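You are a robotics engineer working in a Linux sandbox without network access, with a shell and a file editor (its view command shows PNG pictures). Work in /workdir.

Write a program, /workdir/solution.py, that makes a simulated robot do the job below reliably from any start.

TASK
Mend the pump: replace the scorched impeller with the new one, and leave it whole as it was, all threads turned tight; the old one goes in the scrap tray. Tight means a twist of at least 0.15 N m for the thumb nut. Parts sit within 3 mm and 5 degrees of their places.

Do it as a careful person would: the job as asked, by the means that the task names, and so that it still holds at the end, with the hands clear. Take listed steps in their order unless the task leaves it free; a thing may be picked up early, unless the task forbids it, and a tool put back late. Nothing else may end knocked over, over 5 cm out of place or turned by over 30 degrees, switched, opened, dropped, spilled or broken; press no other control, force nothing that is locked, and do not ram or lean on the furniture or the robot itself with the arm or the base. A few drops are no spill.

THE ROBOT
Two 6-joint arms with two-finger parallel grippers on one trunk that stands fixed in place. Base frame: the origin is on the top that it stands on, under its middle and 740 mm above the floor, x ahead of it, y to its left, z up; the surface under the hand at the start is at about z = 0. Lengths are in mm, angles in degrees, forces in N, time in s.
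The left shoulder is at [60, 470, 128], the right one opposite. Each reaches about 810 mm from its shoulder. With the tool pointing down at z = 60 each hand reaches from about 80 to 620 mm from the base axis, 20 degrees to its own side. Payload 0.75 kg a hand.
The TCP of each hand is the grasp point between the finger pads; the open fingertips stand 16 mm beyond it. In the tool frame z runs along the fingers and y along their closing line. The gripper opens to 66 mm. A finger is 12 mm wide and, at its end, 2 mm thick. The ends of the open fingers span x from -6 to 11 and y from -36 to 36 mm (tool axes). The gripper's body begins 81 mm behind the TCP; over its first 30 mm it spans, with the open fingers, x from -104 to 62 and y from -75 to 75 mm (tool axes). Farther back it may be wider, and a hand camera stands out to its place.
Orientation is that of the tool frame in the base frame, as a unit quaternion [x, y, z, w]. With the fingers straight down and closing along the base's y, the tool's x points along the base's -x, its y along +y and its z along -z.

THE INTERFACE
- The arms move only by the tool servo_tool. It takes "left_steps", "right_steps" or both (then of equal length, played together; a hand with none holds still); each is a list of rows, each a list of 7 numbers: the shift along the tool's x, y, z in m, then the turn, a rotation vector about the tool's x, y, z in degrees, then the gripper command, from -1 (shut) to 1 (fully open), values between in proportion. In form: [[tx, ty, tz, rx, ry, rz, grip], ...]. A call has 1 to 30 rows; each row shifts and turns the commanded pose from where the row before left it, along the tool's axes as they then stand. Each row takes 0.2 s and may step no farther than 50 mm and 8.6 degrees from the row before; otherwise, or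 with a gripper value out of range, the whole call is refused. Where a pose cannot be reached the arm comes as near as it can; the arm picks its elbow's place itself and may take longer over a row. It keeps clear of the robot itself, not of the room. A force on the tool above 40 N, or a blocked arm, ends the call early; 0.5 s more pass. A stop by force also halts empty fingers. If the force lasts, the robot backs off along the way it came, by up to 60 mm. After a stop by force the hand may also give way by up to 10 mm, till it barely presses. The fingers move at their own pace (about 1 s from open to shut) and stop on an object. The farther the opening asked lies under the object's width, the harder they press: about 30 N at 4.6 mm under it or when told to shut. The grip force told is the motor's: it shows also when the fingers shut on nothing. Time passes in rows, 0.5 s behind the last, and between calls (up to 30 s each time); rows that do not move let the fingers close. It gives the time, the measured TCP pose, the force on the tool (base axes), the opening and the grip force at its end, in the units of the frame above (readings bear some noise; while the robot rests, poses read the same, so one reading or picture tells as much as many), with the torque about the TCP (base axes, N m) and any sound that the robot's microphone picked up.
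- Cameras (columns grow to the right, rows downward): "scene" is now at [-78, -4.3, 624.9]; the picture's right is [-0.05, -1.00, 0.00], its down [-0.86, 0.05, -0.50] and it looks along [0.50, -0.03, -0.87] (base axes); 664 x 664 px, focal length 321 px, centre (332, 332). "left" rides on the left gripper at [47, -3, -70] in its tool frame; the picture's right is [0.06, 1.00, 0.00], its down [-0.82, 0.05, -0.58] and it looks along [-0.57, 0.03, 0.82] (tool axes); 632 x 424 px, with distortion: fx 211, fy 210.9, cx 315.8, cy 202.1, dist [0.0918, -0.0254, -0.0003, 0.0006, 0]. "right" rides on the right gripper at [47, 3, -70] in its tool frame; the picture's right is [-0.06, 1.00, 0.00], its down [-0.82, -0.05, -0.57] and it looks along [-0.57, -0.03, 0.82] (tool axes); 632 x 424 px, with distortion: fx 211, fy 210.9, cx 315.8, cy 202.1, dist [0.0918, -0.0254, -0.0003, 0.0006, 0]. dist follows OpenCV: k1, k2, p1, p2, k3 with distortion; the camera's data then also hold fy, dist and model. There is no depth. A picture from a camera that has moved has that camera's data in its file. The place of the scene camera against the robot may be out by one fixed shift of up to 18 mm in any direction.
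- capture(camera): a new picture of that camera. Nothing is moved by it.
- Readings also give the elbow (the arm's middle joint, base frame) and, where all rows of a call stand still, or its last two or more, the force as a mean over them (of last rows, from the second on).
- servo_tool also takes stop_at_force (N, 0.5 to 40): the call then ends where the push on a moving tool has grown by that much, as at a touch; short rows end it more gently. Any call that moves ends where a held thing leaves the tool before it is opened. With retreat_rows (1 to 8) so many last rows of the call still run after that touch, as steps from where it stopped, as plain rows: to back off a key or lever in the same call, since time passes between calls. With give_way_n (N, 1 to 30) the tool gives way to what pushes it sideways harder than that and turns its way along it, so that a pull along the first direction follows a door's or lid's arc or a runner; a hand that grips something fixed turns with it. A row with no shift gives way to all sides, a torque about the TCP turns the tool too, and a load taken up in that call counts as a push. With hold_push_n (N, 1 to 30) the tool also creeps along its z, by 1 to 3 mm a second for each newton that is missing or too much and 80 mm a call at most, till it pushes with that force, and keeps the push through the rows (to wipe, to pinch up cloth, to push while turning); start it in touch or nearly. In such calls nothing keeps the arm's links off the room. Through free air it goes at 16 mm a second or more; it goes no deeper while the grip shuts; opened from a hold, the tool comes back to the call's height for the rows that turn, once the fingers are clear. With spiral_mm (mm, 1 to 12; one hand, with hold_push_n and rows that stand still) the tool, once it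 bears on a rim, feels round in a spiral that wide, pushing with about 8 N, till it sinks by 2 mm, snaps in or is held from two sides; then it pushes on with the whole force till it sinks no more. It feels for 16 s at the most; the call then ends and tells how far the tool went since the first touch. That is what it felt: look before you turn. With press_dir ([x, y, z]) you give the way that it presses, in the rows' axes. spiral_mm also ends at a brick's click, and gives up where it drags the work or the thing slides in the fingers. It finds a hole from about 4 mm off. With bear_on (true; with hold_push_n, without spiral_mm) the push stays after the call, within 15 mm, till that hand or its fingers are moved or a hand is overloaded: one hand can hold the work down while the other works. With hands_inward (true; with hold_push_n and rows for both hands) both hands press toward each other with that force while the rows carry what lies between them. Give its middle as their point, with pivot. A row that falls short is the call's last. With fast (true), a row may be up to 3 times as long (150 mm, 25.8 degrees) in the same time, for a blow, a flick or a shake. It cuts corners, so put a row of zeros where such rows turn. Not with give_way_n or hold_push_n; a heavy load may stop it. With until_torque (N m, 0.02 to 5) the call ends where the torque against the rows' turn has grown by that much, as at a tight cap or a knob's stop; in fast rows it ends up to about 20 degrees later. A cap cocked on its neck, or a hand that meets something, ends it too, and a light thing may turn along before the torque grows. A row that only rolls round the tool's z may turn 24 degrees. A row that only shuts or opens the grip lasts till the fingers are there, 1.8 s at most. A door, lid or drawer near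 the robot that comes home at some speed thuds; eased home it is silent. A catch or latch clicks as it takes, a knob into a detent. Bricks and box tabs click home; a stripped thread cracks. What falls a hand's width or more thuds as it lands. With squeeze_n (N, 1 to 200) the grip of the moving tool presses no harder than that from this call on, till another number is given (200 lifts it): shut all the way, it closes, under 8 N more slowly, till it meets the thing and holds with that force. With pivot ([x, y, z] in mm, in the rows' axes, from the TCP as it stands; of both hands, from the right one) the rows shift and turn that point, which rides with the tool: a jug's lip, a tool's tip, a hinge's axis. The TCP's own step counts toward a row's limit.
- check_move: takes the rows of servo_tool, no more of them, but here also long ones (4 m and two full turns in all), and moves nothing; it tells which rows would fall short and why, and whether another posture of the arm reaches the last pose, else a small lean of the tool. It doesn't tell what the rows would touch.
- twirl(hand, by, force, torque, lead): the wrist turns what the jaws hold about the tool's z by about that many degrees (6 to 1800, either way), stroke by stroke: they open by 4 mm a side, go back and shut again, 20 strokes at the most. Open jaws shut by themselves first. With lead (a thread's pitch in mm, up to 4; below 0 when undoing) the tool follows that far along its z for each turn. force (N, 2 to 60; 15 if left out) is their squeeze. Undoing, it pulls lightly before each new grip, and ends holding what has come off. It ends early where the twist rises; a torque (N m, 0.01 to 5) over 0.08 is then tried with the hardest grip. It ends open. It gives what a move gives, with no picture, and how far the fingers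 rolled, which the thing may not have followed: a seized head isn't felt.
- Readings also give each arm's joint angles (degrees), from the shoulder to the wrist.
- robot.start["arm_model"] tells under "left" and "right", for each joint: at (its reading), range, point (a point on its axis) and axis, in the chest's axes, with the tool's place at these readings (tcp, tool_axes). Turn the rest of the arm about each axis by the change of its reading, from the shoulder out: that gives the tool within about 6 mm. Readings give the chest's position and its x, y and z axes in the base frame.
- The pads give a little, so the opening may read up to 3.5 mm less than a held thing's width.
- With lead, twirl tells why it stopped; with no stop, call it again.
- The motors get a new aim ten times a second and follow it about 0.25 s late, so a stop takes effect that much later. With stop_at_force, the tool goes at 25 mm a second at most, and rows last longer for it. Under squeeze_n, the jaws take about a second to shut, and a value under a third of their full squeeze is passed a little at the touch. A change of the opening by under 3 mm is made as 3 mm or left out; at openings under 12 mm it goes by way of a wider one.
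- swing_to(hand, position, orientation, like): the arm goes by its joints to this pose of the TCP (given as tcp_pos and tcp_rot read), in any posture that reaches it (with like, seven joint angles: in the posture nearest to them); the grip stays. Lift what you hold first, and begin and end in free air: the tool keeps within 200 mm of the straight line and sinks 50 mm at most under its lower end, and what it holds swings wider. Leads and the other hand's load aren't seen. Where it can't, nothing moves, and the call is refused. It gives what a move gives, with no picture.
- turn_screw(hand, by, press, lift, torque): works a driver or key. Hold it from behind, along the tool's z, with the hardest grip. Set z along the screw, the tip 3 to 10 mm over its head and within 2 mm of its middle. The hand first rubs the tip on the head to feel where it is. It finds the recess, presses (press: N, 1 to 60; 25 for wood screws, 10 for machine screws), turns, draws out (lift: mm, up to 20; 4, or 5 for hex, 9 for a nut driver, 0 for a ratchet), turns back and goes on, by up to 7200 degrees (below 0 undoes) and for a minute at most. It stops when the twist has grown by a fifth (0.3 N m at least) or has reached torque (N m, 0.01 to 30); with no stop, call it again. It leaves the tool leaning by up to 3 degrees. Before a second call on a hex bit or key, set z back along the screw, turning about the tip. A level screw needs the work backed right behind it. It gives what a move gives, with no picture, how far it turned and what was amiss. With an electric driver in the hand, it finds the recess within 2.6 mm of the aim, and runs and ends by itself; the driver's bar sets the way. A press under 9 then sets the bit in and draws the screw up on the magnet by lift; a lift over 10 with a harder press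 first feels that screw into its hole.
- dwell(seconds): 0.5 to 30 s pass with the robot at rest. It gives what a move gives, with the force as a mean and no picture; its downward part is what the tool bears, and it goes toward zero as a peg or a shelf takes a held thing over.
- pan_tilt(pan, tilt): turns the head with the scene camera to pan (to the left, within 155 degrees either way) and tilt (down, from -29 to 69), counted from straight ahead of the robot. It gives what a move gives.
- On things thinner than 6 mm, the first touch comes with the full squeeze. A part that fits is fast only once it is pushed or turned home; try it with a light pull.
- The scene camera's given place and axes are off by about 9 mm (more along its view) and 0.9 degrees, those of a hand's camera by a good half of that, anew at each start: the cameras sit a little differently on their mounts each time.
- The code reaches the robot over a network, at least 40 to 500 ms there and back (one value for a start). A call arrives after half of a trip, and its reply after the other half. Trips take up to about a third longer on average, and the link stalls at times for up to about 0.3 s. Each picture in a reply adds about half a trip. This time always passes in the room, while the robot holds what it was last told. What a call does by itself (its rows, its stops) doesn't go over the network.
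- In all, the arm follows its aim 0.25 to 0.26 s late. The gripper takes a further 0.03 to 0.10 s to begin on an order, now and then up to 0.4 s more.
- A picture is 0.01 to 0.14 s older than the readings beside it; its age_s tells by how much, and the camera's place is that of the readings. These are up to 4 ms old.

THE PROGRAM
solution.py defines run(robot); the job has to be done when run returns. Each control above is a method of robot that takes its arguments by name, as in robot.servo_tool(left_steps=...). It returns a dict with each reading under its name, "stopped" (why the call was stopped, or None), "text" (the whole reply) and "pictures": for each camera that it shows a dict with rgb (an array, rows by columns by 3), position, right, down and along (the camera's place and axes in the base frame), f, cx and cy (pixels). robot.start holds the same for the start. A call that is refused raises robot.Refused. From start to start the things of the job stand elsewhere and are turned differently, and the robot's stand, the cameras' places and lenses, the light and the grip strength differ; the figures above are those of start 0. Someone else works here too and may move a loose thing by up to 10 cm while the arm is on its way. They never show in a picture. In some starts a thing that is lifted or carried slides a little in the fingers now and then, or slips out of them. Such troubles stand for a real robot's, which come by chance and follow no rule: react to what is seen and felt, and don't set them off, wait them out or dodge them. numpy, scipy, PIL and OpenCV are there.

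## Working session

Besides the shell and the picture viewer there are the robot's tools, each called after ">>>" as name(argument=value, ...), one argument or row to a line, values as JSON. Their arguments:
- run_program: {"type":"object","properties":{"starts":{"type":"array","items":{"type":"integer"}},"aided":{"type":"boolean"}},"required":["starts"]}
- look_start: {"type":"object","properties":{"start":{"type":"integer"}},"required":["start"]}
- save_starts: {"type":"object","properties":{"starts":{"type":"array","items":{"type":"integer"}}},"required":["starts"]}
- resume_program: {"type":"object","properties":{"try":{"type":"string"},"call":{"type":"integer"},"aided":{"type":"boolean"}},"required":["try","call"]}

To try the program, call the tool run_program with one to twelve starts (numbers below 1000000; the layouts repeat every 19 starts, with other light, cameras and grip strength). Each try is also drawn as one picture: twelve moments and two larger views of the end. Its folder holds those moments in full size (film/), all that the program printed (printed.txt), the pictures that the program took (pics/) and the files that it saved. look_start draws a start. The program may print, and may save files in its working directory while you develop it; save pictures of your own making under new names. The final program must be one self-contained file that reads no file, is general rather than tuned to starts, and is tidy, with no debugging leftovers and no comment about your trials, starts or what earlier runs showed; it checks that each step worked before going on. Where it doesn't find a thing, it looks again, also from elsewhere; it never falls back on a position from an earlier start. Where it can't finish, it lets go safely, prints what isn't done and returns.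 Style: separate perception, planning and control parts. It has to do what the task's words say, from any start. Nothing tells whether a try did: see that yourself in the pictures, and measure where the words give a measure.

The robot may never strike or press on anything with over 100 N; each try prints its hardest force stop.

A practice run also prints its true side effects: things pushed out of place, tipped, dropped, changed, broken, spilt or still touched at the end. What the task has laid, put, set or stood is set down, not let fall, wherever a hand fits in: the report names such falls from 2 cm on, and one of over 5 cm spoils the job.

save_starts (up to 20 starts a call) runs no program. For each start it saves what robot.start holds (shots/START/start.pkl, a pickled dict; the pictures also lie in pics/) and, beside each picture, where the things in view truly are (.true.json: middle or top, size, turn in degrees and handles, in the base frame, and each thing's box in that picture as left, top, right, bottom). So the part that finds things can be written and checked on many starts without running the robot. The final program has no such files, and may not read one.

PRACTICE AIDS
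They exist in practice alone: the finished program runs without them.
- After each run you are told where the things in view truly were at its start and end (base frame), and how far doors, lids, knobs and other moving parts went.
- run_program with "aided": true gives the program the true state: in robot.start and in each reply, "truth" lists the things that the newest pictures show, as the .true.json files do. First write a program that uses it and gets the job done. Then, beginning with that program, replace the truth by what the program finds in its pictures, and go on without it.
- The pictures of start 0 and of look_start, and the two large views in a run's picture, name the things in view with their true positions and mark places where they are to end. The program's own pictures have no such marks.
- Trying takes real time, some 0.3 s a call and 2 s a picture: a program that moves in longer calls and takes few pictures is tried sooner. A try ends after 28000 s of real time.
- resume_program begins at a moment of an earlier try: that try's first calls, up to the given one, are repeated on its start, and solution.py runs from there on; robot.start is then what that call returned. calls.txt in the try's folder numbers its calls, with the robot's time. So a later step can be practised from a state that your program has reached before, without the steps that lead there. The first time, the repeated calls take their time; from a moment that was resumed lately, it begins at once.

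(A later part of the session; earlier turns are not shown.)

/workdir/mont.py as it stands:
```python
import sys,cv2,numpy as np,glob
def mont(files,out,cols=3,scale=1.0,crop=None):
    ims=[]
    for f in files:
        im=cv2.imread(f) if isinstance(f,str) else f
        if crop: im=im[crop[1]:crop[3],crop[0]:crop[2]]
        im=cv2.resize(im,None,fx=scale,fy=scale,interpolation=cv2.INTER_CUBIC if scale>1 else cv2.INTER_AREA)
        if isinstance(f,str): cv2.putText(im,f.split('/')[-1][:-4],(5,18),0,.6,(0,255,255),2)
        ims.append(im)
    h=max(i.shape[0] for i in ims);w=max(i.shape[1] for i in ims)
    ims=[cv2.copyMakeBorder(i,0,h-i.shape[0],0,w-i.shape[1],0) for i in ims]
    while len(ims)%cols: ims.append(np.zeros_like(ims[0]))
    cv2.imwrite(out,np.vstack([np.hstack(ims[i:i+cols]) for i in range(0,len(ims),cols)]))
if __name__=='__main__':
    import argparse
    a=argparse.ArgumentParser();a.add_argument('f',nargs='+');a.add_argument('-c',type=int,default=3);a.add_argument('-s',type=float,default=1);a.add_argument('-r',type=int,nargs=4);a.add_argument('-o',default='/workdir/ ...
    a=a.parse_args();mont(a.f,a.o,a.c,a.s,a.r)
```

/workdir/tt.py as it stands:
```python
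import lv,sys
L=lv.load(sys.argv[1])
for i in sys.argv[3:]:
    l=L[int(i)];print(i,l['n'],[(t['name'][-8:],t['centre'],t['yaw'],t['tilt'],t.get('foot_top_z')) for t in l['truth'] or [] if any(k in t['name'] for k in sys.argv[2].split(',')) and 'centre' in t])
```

>>> run_program(
  starts=[67,68,69,70,71,72,73,74,75,76,77,78],
  aided=true,
)

```text
start 67: the program ran to its end; ended at 1390 s after 941 calls; force stops 0; side effects: none; picture: runs/036_start67/film.png
truly, at the start (base frame, mm): pump housing middle [273.0, -30.0, 113.0], turned -90.0 degrees; new impeller middle [201.0, 143.0, 20.0], turned 131.0 degrees; thumb nut middle [327.0, -30.0, 118.0], turned -90.0 degrees; thumb nut middle [259.0, 13.0, 118.0], turned -90.0 degrees; thumb nut middle [259.0, -74.0, 118.0], turned -90.0 degrees; pump scrap top [281.0, -245.0, 15.0], turned -90.0 degrees; scrap tray middle [281.0, -245.0, 25.0], turned -90.0 degrees; pump motor middle [280.0, -30.0, 67.0], turned -90.0 degrees; pump job board middle [341.0, -30.0, 17.0], turned -90.0 degrees; pump leaflet middle [611.0, -300.0, 133.0], turned -90.0 degrees
truly, at the end (base frame, mm): pump housing middle [273.0, -30.0, 113.0], turned -91.0 degrees; new impeller middle [279.0, -30.0, 98.0], turned 90.0 degrees; thumb nut middle [327.0, -31.0, 118.0], turned 78.0 degrees; thumb nut middle [259.0, 14.0, 118.0], turned -24.0 degrees; thumb nut middle [258.0, -73.0, 118.0], turned 146.0 degrees; scorched impeller middle [280.0, -240.0, 24.0], turned -89.0 degrees; pump scrap top [281.0, -245.0, 15.0], turned -90.0 degrees; scrap tray middle [281.0, -245.0, 25.0], turned -90.0 degrees; pump leaflet middle [611.0, -300.0, 133.0], turned -90.0 degrees; pump motor middle [280.0, -30.0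, 67.0], turned -91.0 degrees; pump job board middle [341.0, -30.0, 17.0], turned -90.0 degrees
0 find the pump call 0 | FAULT [('drop', 2, 0.4)]
1 take off nut 1 call 11 | 2 take off nut 2 call 86 | the thumb nut slipped out of the fingers; trying again
   (call 146, pic 40)
3 take off nut 3 call 180 | 4 take off the housing call 249 | 5 put the scorched impeller in the tray call 299 | 6 fit the new impeller call 342 | 7 put the housing back call 431 | 8 tighten nut 1 call 515 | 9 tighten nut 2 call 620 | 10 tighten nut 3 call 752 | 11 check the pump call 863 | DONE 1381.0 1530
   (call 937, pic 250)

start 68: the program ran to its end; ended at 1507 s after 1044 calls; force stops 0; side effects: none; picture: runs/036_start68/film.png
truly, at the start (base frame, mm): pump housing middle [273.0, 20.0, 113.0], turned -90.0 degrees; new impeller middle [195.0, 158.0, 20.0], turned 23.0 degrees; thumb nut middle [327.0, 20.0, 118.0], turned -90.0 degrees; thumb nut middle [259.0, 64.0, 118.0], turned -90.0 degrees; thumb nut middle [259.0, -23.0, 118.0], turned -90.0 degrees; pump scrap top [281.0, -195.0, 15.0], turned -90.0 degrees; pump motor middle [280.0, 20.0, 67.0], turned -90.0 degrees; pump job board middle [341.0, 20.0, 17.0], turned -90.0 degrees; scrap tray middle [281.0, -195.0, 25.0], turned -90.0 degrees; pump leaflet middle [621.0, -285.0, 133.0], turned -90.0 degrees
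truly, at the end (base frame, mm): pump housing middle [273.0, 18.0, 113.0], turned -90.0 degrees; new impeller middle [278.0, 18.0, 98.0], turned 0.0 degrees; thumb nut middle [326.0, 18.0, 118.0], turned 16.0 degrees; thumb nut middle [257.0, 61.0, 118.0], turned 160.0 degrees; thumb nut middle [258.0, -26.0, 118.0], turned 126.0 degrees; scorched impeller middle [282.0, -195.0, 24.0], turned -91.0 degrees; pump scrap top [282.0, -195.0, 15.0], turned -90.0 degrees; scrap tray middle [282.0, -195.0, 25.0], turned -90.0 degrees; pump leaflet middle [621.0, -285.0, 133.0], turned -90.0 degrees; pump motor middle [279.0, 18.0, 67.0], turned -90.0 degrees
0 find the pump call 0 | FAULT [('drop', 1, 0.6)]
1 take off nut 1 call 11 | the thumb nut slipped out of the fingers; trying again
   (call 63, pic 22)
the fingers do not get round the thumb nut; trying again
   (call 164, pic 44)
2 take off nut 2 call 249 | 3 take off nut 3 call 314 | 4 take off the housing call 385 | 5 put the scorched impeller in the tray call 431 | 6 fit the new impeller call 479 | 7 put the housing back call 556 | 8 tighten nut 1 call 625 | 9 tighten nut 2 call 735 | 10 tighten nut 3 call 851 | 11 check the pump call 964 | DONE 1497.4 1690
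   (call 1040, pic 276)

start 69: the program ran to its end; ended at 1572 s after 1078 calls; force stops 0; side effects: none; picture: runs/036_start69/film.png
truly, at the start (base frame, mm): pump housing middle [273.0, 20.0, 113.0], turned -90.0 degrees; new impeller middle [221.0, 175.0, 20.0], turned -66.0 degrees; thumb nut middle [327.0, 20.0, 118.0], turned -90.0 degrees; thumb nut middle [259.0, 64.0, 118.0], turned -90.0 degrees; thumb nut middle [259.0, -23.0, 118.0], turned -90.0 degrees; scorched impeller middle [279.0, 20.0, 98.0], turned -90.0 degrees; pump scrap top [281.0, -195.0, 15.0], turned -90.0 degrees; scrap tray middle [281.0, -195.0, 25.0], turned -90.0 degrees; pump motor middle [280.0, 20.0, 67.0], turned -90.0 degrees; pump job board middle [341.0, 20.0, 17.0], turned -90.0 degrees; pump leaflet middle [611.0, -250.0, 133.0], turned -90.0 degrees
truly, at the end (base frame, mm): pump housing middle [263.0, 36.0, 113.0], turned -75.0 degrees; thumb nut middle [316.0, 49.0, 118.0], turned 49.0 degrees; thumb nut middle [238.0, 74.0, 118.0], turned 135.0 degrees; thumb nut middle [261.0, -10.0, 118.0], turned 47.0 degrees; scorched impeller middle [280.0, -195.0, 24.0], turned -90.0 degrees; pump scrap top [281.0, -195.0, 15.0], turned -90.0 degrees; scrap tray middle [281.0, -195.0, 25.0], turned -90.0 degrees; pump leaflet middle [611.0, -250.0, 133.0], turned -90.0 degrees; pump motor middle [270.0, 37.0, 67.0], turned -75.0 degrees
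0 find the pump call 0 | FAULT [('drop', 8, 0.6)]
1 take off nut 1 call 11 | 2 take off nut 2 call 100 | 3 take off nut 3 call 165 | 4 take off the housing call 255 | 5 put the scorched impeller in the tray call 309 | 6 fit the new impeller call 370 | 7 put the housing back call 469 | 8 tighten nut 1 call 528 | the thumb nut slipped out of the fingers; trying again
   (call 554, pic 140)
the left arm was stopped: out of reach; trying again
   (call 573, pic 146)
the fingers do not get round the thumb nut; trying again
   (call 593, pic 152)
9 tighten nut 2 call 761 | 10 tighten nut 3 call 863 | 11 check the pump call 975 | DONE 1561.8 1661
   (call 1074, pic 276)

start 70: the program ran to its end; ended at 1250 s after 642 calls; force stops 0; side effects: none; picture: runs/036_start70/film.png
truly, at the start (base frame, mm): pump housing middle [273.0, 20.0, 113.0], turned -90.0 degrees; new impeller middle [265.0, 252.0, 20.0], turned 124.0 degrees; thumb nut middle [327.0, 20.0, 118.0], turned -90.0 degrees; thumb nut middle [259.0, 64.0, 118.0], turned -90.0 degrees; thumb nut middle [259.0, -23.0, 118.0], turned -90.0 degrees; pump scrap top [281.0, -195.0, 15.0], turned -90.0 degrees; scrap tray middle [281.0, -195.0, 25.0], turned -90.0 degrees; pump motor middle [280.0, 20.0, 67.0], turned -90.0 degrees; pump job board middle [341.0, 20.0, 17.0], turned -90.0 degrees; pump leaflet middle [615.0, -150.0, 133.0], turned -89.0 degrees
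truly, at the end (base frame, mm): pump housing middle [311.0, 167.0, 38.0], turned 140.0 degrees; new impeller middle [276.0, 19.0, 98.0], turned 89.0 degrees; thumb nut middle [423.0, 54.0, 18.0], turned 108.0 degrees; thumb nut middle [323.0, 292.0, 18.0], turned 58.0 degrees; thumb nut middle [408.0, 292.0, 18.0], turned -123.0 degrees; scorched impeller middle [280.0, -189.0, 24.0], turned -90.0 degrees; pump scrap top [281.0, -195.0, 15.0], turned -90.0 degrees; scrap tray middle [281.0, -195.0, 25.0], turned -90.0 degrees; pump motor middle [277.0, 19.0, 67.0], turned -89.0 degrees; pump leaflet middle [615.0, -150.0, 133.0], turned -89.0 degrees
0 find the pump call 0 | FAULT [('drop', 7, 0.8)]
1 take off nut 1 call 11 | 2 take off nut 2 call 82 | 3 take off nut 3 call 160 | 4 take off the housing call 243 | 5 put the scorched impeller in the tray call 284 | 6 fit the new impeller call 333 | 7 put the housing back call 427 | the housing slipped out of the fingers; trying again
   (call 449, pic 108)
GIVING UP the housing is not found
   (call 638, pic 192)

start 71: the program ran to its end; ended at 1343 s after 874 calls; force stops 0; side effects: none; picture: runs/036_start71/film.png
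truly, at the start (base frame, mm): pump housing middle [273.0, 20.0, 113.0], turned -90.0 degrees; new impeller middle [163.0, -43.0, 14.0], turned -61.0 degrees; thumb nut middle [327.0, 20.0, 118.0], turned -90.0 degrees; thumb nut middle [259.0, 63.0, 118.0], turned -90.0 degrees; thumb nut middle [259.0, -24.0, 118.0], turned -90.0 degrees; scorched impeller middle [279.0, 20.0, 98.0], turned -90.0 degrees; pump scrap top [281.0, -195.0, 15.0], turned -90.0 degrees; pump motor middle [280.0, 20.0, 67.0], turned -90.0 degrees; scrap tray middle [281.0, -195.0, 25.0], turned -90.0 degrees; pump job board middle [341.0, 20.0, 17.0], turned -90.0 degrees; pump leaflet middle [611.0, -250.0, 133.0], turned -90.0 degrees
truly, at the end (base frame, mm): pump housing middle [273.0, 17.0, 113.0], turned -90.0 degrees; new impeller middle [279.0, 18.0, 98.0], turned 0.0 degrees; thumb nut middle [327.0, 18.0, 118.0], turned -158.0 degrees; thumb nut middle [258.0, 61.0, 118.0], turned 111.0 degrees; thumb nut middle [258.0, -26.0, 118.0], turned 167.0 degrees; scorched impeller middle [280.0, -192.0, 24.0], turned -88.0 degrees; pump scrap top [281.0, -196.0, 15.0], turned -90.0 degrees; scrap tray middle [281.0, -196.0, 25.0], turned -90.0 degrees; pump leaflet middle [611.0, -250.0, 133.0], turned -90.0 degrees; pump motor middle [279.0, 18.0, 67.0], turned -90.0 degrees; pump job board middle [341.0, 19.0, 17.0], turned -90.0 degrees
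0 find the pump call 0 | FAULT [('drop', 9, 0.4)]
1 take off nut 1 call 11 | 2 take off nut 2 call 91 | 3 take off nut 3 call 174 | 4 take off the housing call 239 | 5 put the scorched impeller in the tray call 278 | 6 fit the new impeller call 322 | 7 put the housing back call 391 | 8 tighten nut 1 call 465 | 9 tighten nut 2 call 559 | the thumb nut slipped out of the fingers; trying again
   (call 577, pic 164)
10 tighten nut 3 call 682 | 11 check the pump call 799 | DONE 1332.8 1491
   (call 870, pic 238)

start 72: the program ran to its end; ended at 1409 s after 895 calls; force stops 0; side effects: none; picture: runs/036_start72/film.png
truly, at the start (base frame, mm): pump housing middle [273.0, -30.0, 113.0], turned -90.0 degrees; new impeller middle [195.0, 146.0, 20.0], turned 101.0 degrees; thumb nut middle [327.0, -30.0, 118.0], turned -90.0 degrees; thumb nut middle [259.0, 13.0, 118.0], turned -90.0 degrees; thumb nut middle [259.0, -74.0, 118.0], turned -90.0 degrees; scorched impeller middle [279.0, -30.0, 98.0], turned -90.0 degrees; pump scrap top [281.0, -245.0, 15.0], turned -90.0 degrees; pump motor middle [280.0, -30.0, 67.0], turned -90.0 degrees; scrap tray middle [281.0, -245.0, 25.0], turned -90.0 degrees; pump job board middle [341.0, -30.0, 17.0], turned -90.0 degrees; pump leaflet middle [620.0, -305.0, 133.0], turned -89.0 degrees
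truly, at the end (base frame, mm): pump housing middle [272.0, -30.0, 113.0], turned -91.0 degrees; new impeller middle [278.0, -31.0, 98.0], turned 89.0 degrees; thumb nut middle [326.0, -31.0, 118.0], turned -176.0 degrees; thumb nut middle [258.0, 13.0, 118.0], turned 40.0 degrees; thumb nut middle [257.0, -74.0, 118.0], turned -84.0 degrees; scorched impeller middle [281.0, -243.0, 24.0], turned -90.0 degrees; pump scrap top [281.0, -244.0, 15.0], turned -90.0 degrees; scrap tray middle [281.0, -244.0, 25.0], turned -90.0 degrees; pump leaflet middle [620.0, -305.0, 133.0], turned -89.0 degrees; pump motor middle [279.0, -31.0, 67.0], turned -91.0 degrees; pump job board middle [341.0, -29.0, 17.0], turned -90.0 degrees
0 find the pump call 0 | FAULT [('drop', 5, 0.5)]
1 take off nut 1 call 11 | 2 take off nut 2 call 78 | 3 take off nut 3 call 161 | 4 take off the housing call 229 | 5 put the scorched impeller in the tray call 280 | the scorched impeller slipped out of the fingers; trying again
   (call 309, pic 71)
6 fit the new impeller call 340 | 7 put the housing back call 441 | 8 tighten nut 1 call 522 | 9 tighten nut 2 call 622 | 10 tighten nut 3 call 716 | 11 check the pump call 821 | DONE 1400.2 1557
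   (call 891, pic 236)

start 73: the program ran to its end; ended at 661 s after 436 calls; force stops 0; side effects: none; picture: runs/036_start73/film.png
truly, at the start (base frame, mm): pump housing middle [273.0, -80.0, 113.0], turned -90.0 degrees; new impeller middle [159.0, -28.0, 13.0], turned 77.0 degrees; thumb nut middle [327.0, -80.0, 118.0], turned -90.0 degrees; thumb nut middle [259.0, -36.0, 118.0], turned -90.0 degrees; thumb nut middle [259.0, -123.0, 118.0], turned -90.0 degrees; pump scrap top [281.0, -295.0, 15.0], turned -90.0 degrees; scrap tray middle [281.0, -295.0, 25.0], turned -90.0 degrees; pump motor middle [280.0, -80.0, 67.0], turned -90.0 degrees; pump job board middle [341.0, -80.0, 17.0], turned -90.0 degrees; pump leaflet middle [613.0, -329.0, 133.0], turned -89.0 degrees
truly, at the end (base frame, mm): pump housing middle [412.0, -189.0, 39.0], turned -120.0 degrees; new impeller middle [158.0, -28.0, 9.0], turned 77.0 degrees; thumb nut middle [425.0, -45.0, 18.0], turned -103.0 degrees; thumb nut middle [398.0, -312.0, 18.0], turned 148.0 degrees; thumb nut middle [448.0, -351.0, 18.0], turned -80.0 degrees; scorched impeller middle [286.0, -294.0, 24.0], turned -92.0 degrees; pump scrap top [281.0, -294.0, 15.0], turned -90.0 degrees; scrap tray middle [281.0, -294.0, 25.0], turned -90.0 degrees; pump motor middle [280.0, -80.0, 67.0], turned -90.0 degrees; pump leaflet middle [613.0, -329.0, 133.0], turned -89.0 degrees; pump job board middle [341.0, -79.0, 17.0], turned -90.0 degrees
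0 find the pump call 0 | FAULT [('drop', 6, 0.5)]
1 take off nut 1 call 11 | 2 take off nut 2 call 76 | 3 take off nut 3 call 135 | 4 take off the housing call 205 | 5 put the scorched impeller in the tray call 246 | 6 fit the new impeller call 283 | the fingers do not get round the new impeller; trying again
   (call 304, pic 81)
the fingers do not get round the new impeller; trying again
   (call 328, pic 88)
the fingers do not get round the new impeller; trying again
   (call 352, pic 95)
the fingers do not get round the new impeller; trying again
   (call 378, pic 102)
the fingers do not get round the new impeller; trying again
   (call 406, pic 110)
GIVING UP the fingers do not get round the new impeller
   (call 432, pic 118)

start 74: the program ran to its end; ended at 871 s after 492 calls; force stops 0; side effects: none; picture: runs/036_start74/film.png
truly, at the start (base frame, mm): pump housing middle [273.0, 20.0, 113.0], turned -90.0 degrees; new impeller middle [280.0, 200.0, 20.0], turned 152.0 degrees; thumb nut middle [327.0, 20.0, 118.0], turned -90.0 degrees; thumb nut middle [259.0, 64.0, 118.0], turned -90.0 degrees; thumb nut middle [259.0, -23.0, 118.0], turned -90.0 degrees; pump scrap top [281.0, -195.0, 15.0], turned -90.0 degrees; pump motor middle [280.0, 20.0, 67.0], turned -90.0 degrees; scrap tray middle [281.0, -195.0, 25.0], turned -90.0 degrees; pump job board middle [341.0, 20.0, 17.0], turned -90.0 degrees; pump leaflet middle [613.0, -238.0, 133.0], turned -91.0 degrees
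truly, at the end (base frame, mm): pump housing middle [391.0, 251.0, 39.0], turned -60.0 degrees; new impeller middle [281.0, 200.0, 20.0], turned 152.0 degrees; thumb nut middle [426.0, 52.0, 18.0], turned -49.0 degrees; thumb nut middle [387.0, 135.0, 18.0], turned 37.0 degrees; thumb nut middle [448.0, 114.0, 18.0], turned 150.0 degrees; scorched impeller middle [271.0, -75.0, 22.0], turned -17.0 degrees; pump scrap top [282.0, -195.0, 15.0], turned -90.0 degrees; scrap tray middle [282.0, -195.0, 25.0], turned -90.0 degrees; pump leaflet middle [613.0, -238.0, 133.0], turned -91.0 degrees; pump motor middle [287.0, 11.0, 67.0], turned -81.0 degrees
0 find the pump call 0 | FAULT [('drop', 3, 0.8), ('drop', 5, 0.7)]
1 take off nut 1 call 11 | 2 take off nut 2 call 84 | 3 take off nut 3 call 160 | the thumb nut slipped out of the fingers; trying again
   (call 218, pic 61)
4 take off the housing call 248 | the housing slipped out of the fingers; trying again
   (call 274, pic 70)
5 put the scorched impeller in the tray call 307 | the scorched impeller slipped out of the fingers; trying again
   (call 347, pic 85)
the fingers do not get round the scorched impeller; trying again
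   (call 388, pic 101)
the scorched impeller is no longer between the fingers; trying again
   (call 418, pic 114)
the scorched impeller is no longer between the fingers; trying again
   (call 438, pic 120)
the scorched impeller is no longer between the fingers; trying again
   (call 454, pic 125)
GIVING UP the fingers do not get round the scorched impeller
   (call 488, pic 137)

start 75: the program ran to its end; ended at 1520 s after 1036 calls; force stops 0; side effects: none; picture: runs/036_start75/film.png
truly, at the start (base frame, mm): pump housing middle [273.0, 20.0, 113.0], turned -90.0 degrees; new impeller middle [178.0, 132.0, 18.0], turned -4.0 degrees; thumb nut middle [327.0, 20.0, 118.0], turned -90.0 degrees; thumb nut middle [259.0, 63.0, 118.0], turned -90.0 degrees; thumb nut middle [259.0, -24.0, 118.0], turned -90.0 degrees; scorched impeller middle [279.0, 20.0, 98.0], turned -90.0 degrees; pump scrap top [281.0, -195.0, 15.0], turned -90.0 degrees; pump motor middle [280.0, 20.0, 67.0], turned -90.0 degrees; pump job board middle [341.0, 20.0, 17.0], turned -90.0 degrees; scrap tray middle [281.0, -195.0, 25.0], turned -90.0 degrees; pump leaflet middle [611.0, -250.0, 133.0], turned -90.0 degrees
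truly, at the end (base frame, mm): pump housing middle [273.0, 18.0, 113.0], turned -90.0 degrees; new impeller middle [279.0, 18.0, 98.0], turned -1.0 degrees; thumb nut middle [327.0, 18.0, 118.0], turned -25.0 degrees; thumb nut middle [259.0, 62.0, 118.0], turned 175.0 degrees; thumb nut middle [258.0, -25.0, 118.0], turned 11.0 degrees; scorched impeller middle [284.0, -195.0, 24.0], turned -88.0 degrees; pump scrap top [281.0, -196.0, 15.0], turned -90.0 degrees; scrap tray middle [281.0, -196.0, 25.0], turned -90.0 degrees; pump leaflet middle [611.0, -250.0, 133.0], turned -90.0 degrees; pump motor middle [280.0, 18.0, 67.0], turned -90.0 degrees; pump job board middle [341.0, 19.0, 17.0], turned -90.0 degrees
0 find the pump call 0 | FAULT [('drop', 7, 0.5)]
1 take off nut 1 call 11 | the thumb nut slipped out of the fingers; trying again
   (call 64, pic 21)
the left arm was stopped: out of reach; trying again
   (call 73, pic 23)
the left arm was stopped: out of reach
   (call 76, pic 23)
2 take off nut 2 call 193 | 3 take off nut 3 call 260 | 4 take off the housing call 340 | 5 put the scorched impeller in the tray call 384 | 6 fit the new impeller call 438 | 7 put the housing back call 518 | the housing slipped out of the fingers; trying again
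   (call 539, pic 122)
8 tighten nut 1 call 644 | 9 tighten nut 2 call 748 | 10 tighten nut 3 call 861 | 11 check the pump call 965 | DONE 1510.2 1663
   (call 1032, pic 271)

start 76: the program ran to its end; ended at 2254 s after 875 calls; force stops 0; side effects: none; picture: runs/036_start76/film.png
truly, at the start (base frame, mm): pump housing middle [273.0, 20.0, 113.0], turned -90.0 degrees; new impeller middle [230.0, 237.0, 20.0], turned 24.0 degrees; thumb nut middle [327.0, 20.0, 118.0], turned -90.0 degrees; thumb nut middle [259.0, 63.0, 118.0], turned -90.0 degrees; thumb nut middle [259.0, -24.0, 118.0], turned -90.0 degrees; pump scrap top [281.0, -195.0, 15.0], turned -90.0 degrees; pump motor middle [280.0, 20.0, 67.0], turned -90.0 degrees; scrap tray middle [281.0, -195.0, 25.0], turned -90.0 degrees; pump job board middle [341.0, 20.0, 17.0], turned -90.0 degrees; pump leaflet middle [611.0, -250.0, 133.0], turned -90.0 degrees
truly, at the end (base frame, mm): pump housing middle [265.0, 206.0, 38.0], turned 153.0 degrees; new impeller middle [230.0, 237.0, 20.0], turned 24.0 degrees; thumb nut middle [426.0, 44.0, 18.0], turned -96.0 degrees; thumb nut middle [294.0, 274.0, 18.0], turned 37.0 degrees; thumb nut middle [352.0, 303.0, 18.0], turned -154.0 degrees; scorched impeller middle [278.0, 20.0, 98.0], turned -90.0 degrees; pump scrap top [281.0, -195.0, 15.0], turned -90.0 degrees; scrap tray middle [281.0, -195.0, 25.0], turned -90.0 degrees; pump leaflet middle [611.0, -250.0, 133.0], turned -90.0 degrees; pump motor middle [279.0, 20.0, 67.0], turned -90.0 degrees; pump job board middle [341.0, 20.0, 17.0], turned -90.0 degrees
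0 find the pump call 0 | FAULT [('drop', 4, 0.4)]
1 take off nut 1 call 11 | 2 take off nut 2 call 89 | 3 take off nut 3 call 158 | 4 take off the housing call 247 | the housing slipped out of the fingers; trying again
   (call 289, pic 67)
the housing does not stay put; trying again
   (call 489, pic 162)
the housing does not stay put; trying again
   (call 619, pic 223)
the housing does not stay put; trying again
   (call 703, pic 263)
the housing does not stay put; trying again
   (call 787, pic 303)
GIVING UP the housing does not stay put
   (call 871, pic 343)

start 77: the program ran to its end; ended at 1380 s after 862 calls; force stops 0; side effects: none; picture: runs/036_start77/film.png
truly, at the start (base frame, mm): pump housing middle [273.0, -80.0, 113.0], turned -90.0 degrees; new impeller middle [203.0, 127.0, 20.0], turned 153.0 degrees; thumb nut middle [327.0, -80.0, 118.0], turned -90.0 degrees; thumb nut middle [259.0, -37.0, 118.0], turned -90.0 degrees; thumb nut middle [259.0, -124.0, 118.0], turned -90.0 degrees; pump scrap top [281.0, -295.0, 15.0], turned -90.0 degrees; scrap tray middle [281.0, -295.0, 25.0], turned -90.0 degrees; pump leaflet middle [615.0, -415.0, 133.0], turned -90.0 degrees; pump motor middle [280.0, -80.0, 67.0], turned -90.0 degrees; pump job board middle [341.0, -80.0, 17.0], turned -90.0 degrees
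truly, at the end (base frame, mm): pump housing middle [272.0, -82.0, 113.0], turned -91.0 degrees; new impeller middle [278.0, -82.0, 98.0], turned 179.0 degrees; thumb nut middle [326.0, -83.0, 118.0], turned -168.0 degrees; thumb nut middle [258.0, -39.0, 118.0], turned -58.0 degrees; thumb nut middle [257.0, -126.0, 118.0], turned -75.0 degrees; scorched impeller middle [285.0, -290.0, 24.0], turned -88.0 degrees; pump scrap top [281.0, -295.0, 15.0], turned -90.0 degrees; scrap tray middle [281.0, -295.0, 25.0], turned -90.0 degrees; pump motor middle [279.0, -82.0, 67.0], turned -91.0 degrees; pump leaflet middle [615.0, -415.0, 133.0], turned -90.0 degrees; pump job board middle [341.0, -80.0, 17.0], turned -90.0 degrees
0 find the pump call 0 | FAULT [('drop', 6, 0.8)]
1 take off nut 1 call 11 | 2 take off nut 2 call 74 | 3 take off nut 3 call 137 | 4 take off the housing call 198 | 5 put the scorched impeller in the tray call 243 | 6 fit the new impeller call 282 | the new impeller slipped out of the fingers; trying again
   (call 309, pic 83)
7 put the housing back call 390 | 8 tighten nut 1 call 463 | 9 tighten nut 2 call 593 | 10 tighten nut 3 call 692 | 11 check the pump call 799 | DONE 1370.6 1534
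   (call 858, pic 257)

start 78: the program ran to its end; ended at 1172 s after 858 calls; force stops 0; side effects: none; picture: runs/036_start78/film.png
truly, at the start (base frame, mm): pump housing middle [273.0, -130.0, 113.0], turned -90.0 degrees; new impeller middle [191.0, 83.0, 20.0], turned 159.0 degrees; thumb nut middle [327.0, -130.0, 118.0], turned -90.0 degrees; thumb nut middle [259.0, -87.0, 118.0], turned -90.0 degrees; thumb nut middle [259.0, -174.0, 118.0], turned -90.0 degrees; pump scrap top [281.0, -345.0, 15.0], turned -90.0 degrees; scrap tray middle [281.0, -345.0, 25.0], turned -90.0 degrees; pump motor middle [280.0, -130.0, 67.0], turned -90.0 degrees; pump leaflet middle [611.0, -400.0, 133.0], turned -90.0 degrees; pump job board middle [341.0, -130.0, 17.0], turned -90.0 degrees
truly, at the end (base frame, mm): pump housing middle [274.0, -127.0, 113.0], turned -91.0 degrees; new impeller middle [279.0, -128.0, 98.0], turned 179.0 degrees; thumb nut middle [327.0, -129.0, 118.0], turned -108.0 degrees; thumb nut middle [260.0, -84.0, 118.0], turned -62.0 degrees; thumb nut middle [258.0, -171.0, 118.0], turned -118.0 degrees; scorched impeller middle [286.0, -345.0, 24.0], turned -89.0 degrees; pump scrap top [282.0, -344.0, 15.0], turned -90.0 degrees; scrap tray middle [282.0, -344.0, 25.0], turned -90.0 degrees; pump motor middle [280.0, -128.0, 67.0], turned -91.0 degrees; pump job board middle [342.0, -129.0, 17.0], turned -90.0 degrees; pump leaflet middle [611.0, -400.0, 133.0], turned -90.0 degrees
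0 find the pump call 0 | FAULT [('drop', 4, 0.7)]
1 take off nut 1 call 11 | 2 take off nut 2 call 71 | 3 take off nut 3 call 135 | 4 take off the housing call 198 | the housing slipped out of the fingers; trying again
   (call 231, pic 65)
5 put the scorched impeller in the tray call 260 | 6 fit the new impeller call 304 | 7 put the housing back call 363 | 8 tighten nut 1 call 435 | 9 tighten nut 2 call 564 | 10 tighten nut 3 call 674 | 11 check the pump call 788 | DONE 1164.4 1414
   (call 854, pic 235)
```

```bash
cd /workdir && awk '/===== 6/{f=1} f' runs/036_start73/trace.txt | cut -c1-190 | head -90
```

```text
[283 t504 p74] ===== 6 fit the new impeller p housing [411.0, -190.0, 39.0] y-120.0 t0;  impeller [158.0, -28.0, 9.0] y77.0 t0; thumb nut [425.0, -45.0, 18.0] y-103.0 t0; thumb nut [398.0, -
[283 t504 p74] PICK_UP
[283 t504 p74] ENGAGE
[283 t504 p74] REST
[284 t509 p74]   follow 15 r tip [160.51 -28.7   56.46] F[-0.5 -4.   0. ] gap 51.8 err [-1.07 -1.38 -3.54] j [78. 24. 87. -2. 71.  2.]
[285 t509 p75]     track new impeller 0.87 118 [ 0.02  0.02 -0.05  0.01 -0.12 -0.02]
[285 t509 p75]     find new impeller 0.87 118 [162.34 -28.18  -0.75  -0.07  -0.1   77.09]
[285 t509 p75] CLOSE_IN
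[286 t513 p75]   follow 9 r tip [164.49 -28.35  19.34] F[0.2 0.1 1. ] gap 51.8 err [ 2.17 -0.06 -2.91] j [77. 27. 89. -2. 65.  3.]
[290 t516 p75]   settle 4 [0.06 0.83 0.6  0.12 0.31 0.09] [ 0.8  0.2 -1.5]
[291 t516 p76]     track new impeller 0.89 119 [-0.7   0.16 -0.07  0.54 -0.22  0.27]
[291 t516 p76]     track new impeller 0.88 118 [ 0.01  0.02  0.07  0.11 -0.11  0.03]
[292 t518 p76]   follow 6 r tip [161.78 -27.62  11.64] F[-2.1 -7.1 22.7] gap 51.8 err [ 0.06  0.32 10.88] j [78. 27. 91. -2. 63.  4.]
[292 t518 p76]   settle 0 [ 0.06  0.32 10.88  0.39 -0.38 -0.66] [-2.1 -7.1 22.7]
[294 t519 p77]     track new impeller 0.87 116 [-0.35  0.1   0.28  0.27 -0.14  0.06]
[294 t519 p77]     track new impeller 0.86 115 [ 0.01  0.01  0.02  0.13 -0.09  0.  ]
[295 t520 p77]   settle 1 [ 0.44  0.28 10.6   0.43 -0.49 -0.74] [ -3.1 -10.8  15.8]
[297 t521 p78]     track new impeller 0.87 116 [-0.01 -0.05  0.05  0.13 -0.21 -0.04]
[297 t521 p78]     track new impeller 0.84 113 [ 0.    0.01  0.01  0.07 -0.09 -0.  ]
[298 t522 p78]   settle 1 [ 0.46  0.41 10.52  0.43 -0.46 -0.48] [ -3.5 -15.9  24.7]
[300 t523 p79]     track new impeller 0.87 116 [ 0.01  0.09  0.05  0.43 -0.22 -0.01]
[300 t523 p79]     track new impeller 0.87 117 [ 0.    0.02  0.03  0.14 -0.11  0.04]
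[300 t523 p79]   settle 0 [ 0.48  0.39 10.46  0.32 -0.4  -0.52] [-1.3 -5.9  9.9]
[302 t524 p80]     track new impeller 0.86 115 [ 0.02  0.08 -0.06  0.31 -0.08 -0.02]
[302 t524 p80]     track new impeller 0.86 115 [ 0.    0.01  0.03  0.15 -0.03 -0.05]
[302 t524 p80]   settle 0 [ 0.48  0.44 10.48  0.32 -0.49 -0.52] [-2.4 -7.6 11.2]
[304 t526 p81]     track new impeller 0.87 117 [ 0.02 -0.03 -0.02  0.24 -0.28  0.13]
[304 t526 p81]     track new impeller 0.87 116 [ 0.01  0.02  0.02  0.08 -0.08 -0.03]
[304 t526 p81] PRINT the fingers do not get round the new impeller; trying again
[304 t526 p81] RECOVER
[306 t529 p81]   roll 1 (0, 61.8) True twist 0.0 r tip [160.37 -27.09  11.46] F[0.5 0.9 0.9] gap 61.6
[307 t532 p81]   follow 12 r tip [159.72 -28.08  43.35] F[ 0.7 -0.1 -1.1] gap 61.6 err [ -0.52  -0.8  -13.1 ] j [78. 25. 88. -2. 68.  3.]
[307 t532 p81] PICK_UP
[307 t532 p81] ENGAGE
[307 t532 p81] REST
[308 t533 p81]   roll 1 (0, 52) True twist -0.02 r tip [159.83 -27.54  45.43] F[ 0.   1.  -0.9] gap 51.8
[309 t534 p81]   follow 1 r tip [161.33 -27.94  45.76] F[-0.1 -0.5 -0.5] gap 51.8 err [ 0.22  0.14 -2.91] j [78. 25. 88. -2. 69.  2.]
[310 t534 p82]     track new impeller 0.89 121 [ 0.01  0.01  0.02  0.08 -0.07  0.02]
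[310 t534 p82]     find new impeller 0.89 121 [161.64 -27.85  -0.71   0.02  -0.11  77.12]
[310 t534 p82] CLOSE_IN
[311 t537 p82]   follow 6 r tip [161.68 -27.64  11.84] F[-0.3  0.4  5.3] gap 51.8 err [  0.13   0.45 -10.44] j [78. 28. 89. -2. 64.  3.]
[315 t540 p82]   settle 4 [ 0.72 -0.26 -1.11 -0.29  0.12  0.12] [ 0.9  2.4 -1.2]
[316 t540 p83]     track new impeller 0.92 123 [-0.13 -0.2  -0.27  0.36 -0.26  0.34]
[316 t540 p83]     track new impeller 0.89 119 [ 0.01  0.    0.09  0.1  -0.1  -0.05]
[317 t543 p83]   follow 6 r tip [162.38 -28.63  11.57] F[-2.7 -8.3 22.8] gap 51.8 err [ 0.87 -0.65 10.96] j [78. 27. 91. -2. 63.  4.]
[317 t543 p83]   settle 0 [ 0.87 -0.65 10.96  0.41 -0.11 -0.89] [-2.7 -8.3 22.8]
[319 t544 p84]     track new impeller 0.83 111 [-0.02  0.04  0.18  0.43 -0.11 -0.16]
[319 t544 p84]     track new impeller 0.84 113 [-0.   -0.    0.06  0.15 -0.06  0.02]
[320 t545 p84]   settle 1 [ 1.11  1.29 10.71  0.99 -0.18 -0.9 ] [ -4.3 -11.   22.7]
[322 t546 p85]     track new impeller 0.81 108 [-0.15  0.01 -0.09  0.47 -0.11  0.1 ]
[322 t546 p85]     track new impeller 0.8 107 [ 0.01  0.02  0.06  0.18 -0.03 -0.03]
[322 t546 p85]   settle 0 [ 1.26  1.35 10.76  1.04 -0.17 -1.07] [-1.6 -2.5 11.9]
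[324 t547 p86]     track new impeller 0.83 111 [-0.01  0.06 -0.19  0.4   0.07 -0.01]
[324 t547 p86]     track new impeller 0.82 110 [-0.01  0.01  0.13  0.15  0.03  0.07]
[324 t547 p86]   settle 0 [ 1.27  1.35 10.8   1.1  -0.23 -1.12] [-1.8 -3.2 11.6]
[326 t548 p87]     track new impeller 0.87 117 [ 0.04 -0.01  0.02  0.37 -0.26  0.05]
[326 t548 p87]     track new impeller 0.84 113 [ 0.01  0.01  0.08  0.14 -0.05 -0.03]
[326 t548 p87]   settle 0 [ 1.27  1.4  10.71  1.15 -0.21 -1.05] [-1.  -3.4 10.5]
[328 t549 p88]     track new impeller 0.84 113 [ 0.    0.04 -0.11  0.41 -0.12 -0.01]
[328 t549 p88]     track new impeller 0.85 114 [ 0.    0.02  0.03  0.15 -0.   -0.08]
[328 t549 p88] PRINT the fingers do not get round the new impeller; trying again
[328 t549 p88] RECOVER
[330 t552 p88]   roll 1 (0, 61.8) True twist 0.0 r tip [160.95 -25.84  11.77] F[-0.5  0.3  1.7] gap 61.6
[331 t556 p88]   follow 12 r tip [159.95 -23.6   48.98] F[-1.5 -1.3 -2.2] gap 61.6 err [-0.89  2.31 -7.79] j [78. 25. 87. -1. 68.  3.]
[331 t556 p88] PICK_UP
[331 t556 p88] ENGAGE
[331 t556 p88] REST
[332 t557 p88]   roll 1 (0, 52) True twist 0.07 r tip [159.96 -23.34  50.45] F[-0.4  1.1 -0.8] gap 51.8
[333 t557 p88]   follow 1 r tip [160.9  -26.68  40.05] F[-0.3 -1.5  0.5] gap 51.8 err [-0.34  1.77 -8.22] j [78. 26. 87. -2. 68.  3.]
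[334 t557 p89]     track new impeller 0.88 120 [ 0.    0.03  0.01  0.09 -0.12  0.01]
[334 t557 p89]     find new impeller 0.88 120 [161.67 -27.25   0.13  -0.    -0.16  77.09]
[334 t557 p89] CLOSE_IN
[335 t560 p89]   follow 5 r tip [162.49 -27.35  19.63] F[0.2 1.1 2.4] gap 51.8 err [ 0.92  0.04 -3.49] j [78. 27. 89. -2. 65.  3.]
[338 t563 p89]   settle 3 [ 0.44 -0.13 -0.67 -0.22  0.09  0.25] [ 2.1  3.  -1.2]
[339 t563 p90]     track new impeller 0.91 122 [-0.7  -1.19 -1.72 -0.01 -0.1   0.32]
[339 t563 p90]     track new impeller 0.91 122 [ 0.01  0.02 -0.01  0.01 -0.05 -0.01]
[340 t565 p90]   follow 6 r tip [161.12 -27.83  11.63] F[-3.  -6.7 22.3] gap 51.5 err [ 0.08  0.4  11.73] j [78. 27. 91. -2. 62.  4.]
[340 t565 p90]   settle 0 [ 0.08  0.4  11.73  0.75 -0.3  -0.51] [-3.  -6.7 22.3]
[342 t566 p91]     track new impeller 0.88 118 [ 0.22  0.47  0.96  0.42 -0.27 -0.1 ]
[342 t566 p91]     track new impeller 0.87 116 [ 0.01  0.01  0.05  0.12 -0.09 -0.01]
[343 t567 p91]   settle 1 [ 0.51  1.37 10.55  1.11 -0.42 -0.61] [-2.5 -6.4 21.9]
[345 t568 p92]     track new impeller 0.82 110 [ 0.12 -0.04 -0.1   0.19 -0.22  0.04]
[345 t568 p92]     track new impeller 0.81 109 [ 0.    0.01  0.05  0.06 -0.1   0.  ]
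[345 t568 p92]   settle 0 [ 0.44  1.54 10.6   1.23 -0.44 -0.64] [-1.6 -0.2  9.3]
[347 t569 p93]     track new impeller 0.81 108 [-0.06 -0.03 -0.06  0.29 -0.28  0.09]
[347 t569 p93]     track new impeller 0.81 108 [ 0.01  0.01  0.05  0.05 -0.11 -0.05]
[348 t570 p93]   settle 1 [ 0.51  1.51 10.6   1.3  -0.44 -0.51] [ -4.4 -10.2  27.2]
[350 t571 p94]     track new impeller 0.81 108 [ 0.03  0.11 -0.02  0.3  -0.11  0.09]
[350 t571 p94]     track new impeller 0.8 107 [ 0.    0.01  0.05  0.05 -0.05 -0.05]
[350 t571 p94]   settle 0 [ 0.39  1.51 10.58  1.3  -0.54 -0.53] [-1.9 -6.1 11.5]
```

```bash
cd /workdir && python lv.py 036_start73 75 76 77 78 79 81 -c 3 -s 1 && python tt.py 036_start73 new 75 77 78 79 81 88 118
```

```text
75 285 [('impeller', [158.0, -28.0, 9.0], 77.0, 0, [0.0, 17.0])]
77 294 [('impeller', [158.0, -28.0, 9.0], 77.0, 0, [0.0, 17.0])]
78 297 [('impeller', [158.0, -28.0, 9.0], 77.0, 0, [0.0, 17.0])]
79 300 [('impeller', [158.0, -28.0, 9.0], 77.0, 0, [0.0, 17.0])]
81 304 [('impeller', [158.0, -28.0, 9.0], 77.0, 0, [0.0, 17.0])]
88 328 [('impeller', [158.0, -28.0, 9.0], 77.0, 0, [0.0, 17.0])]
118 432 [('impeller', [158.0, -28.0, 9.0], 77.0, 0, [0.0, 17.0])]
```

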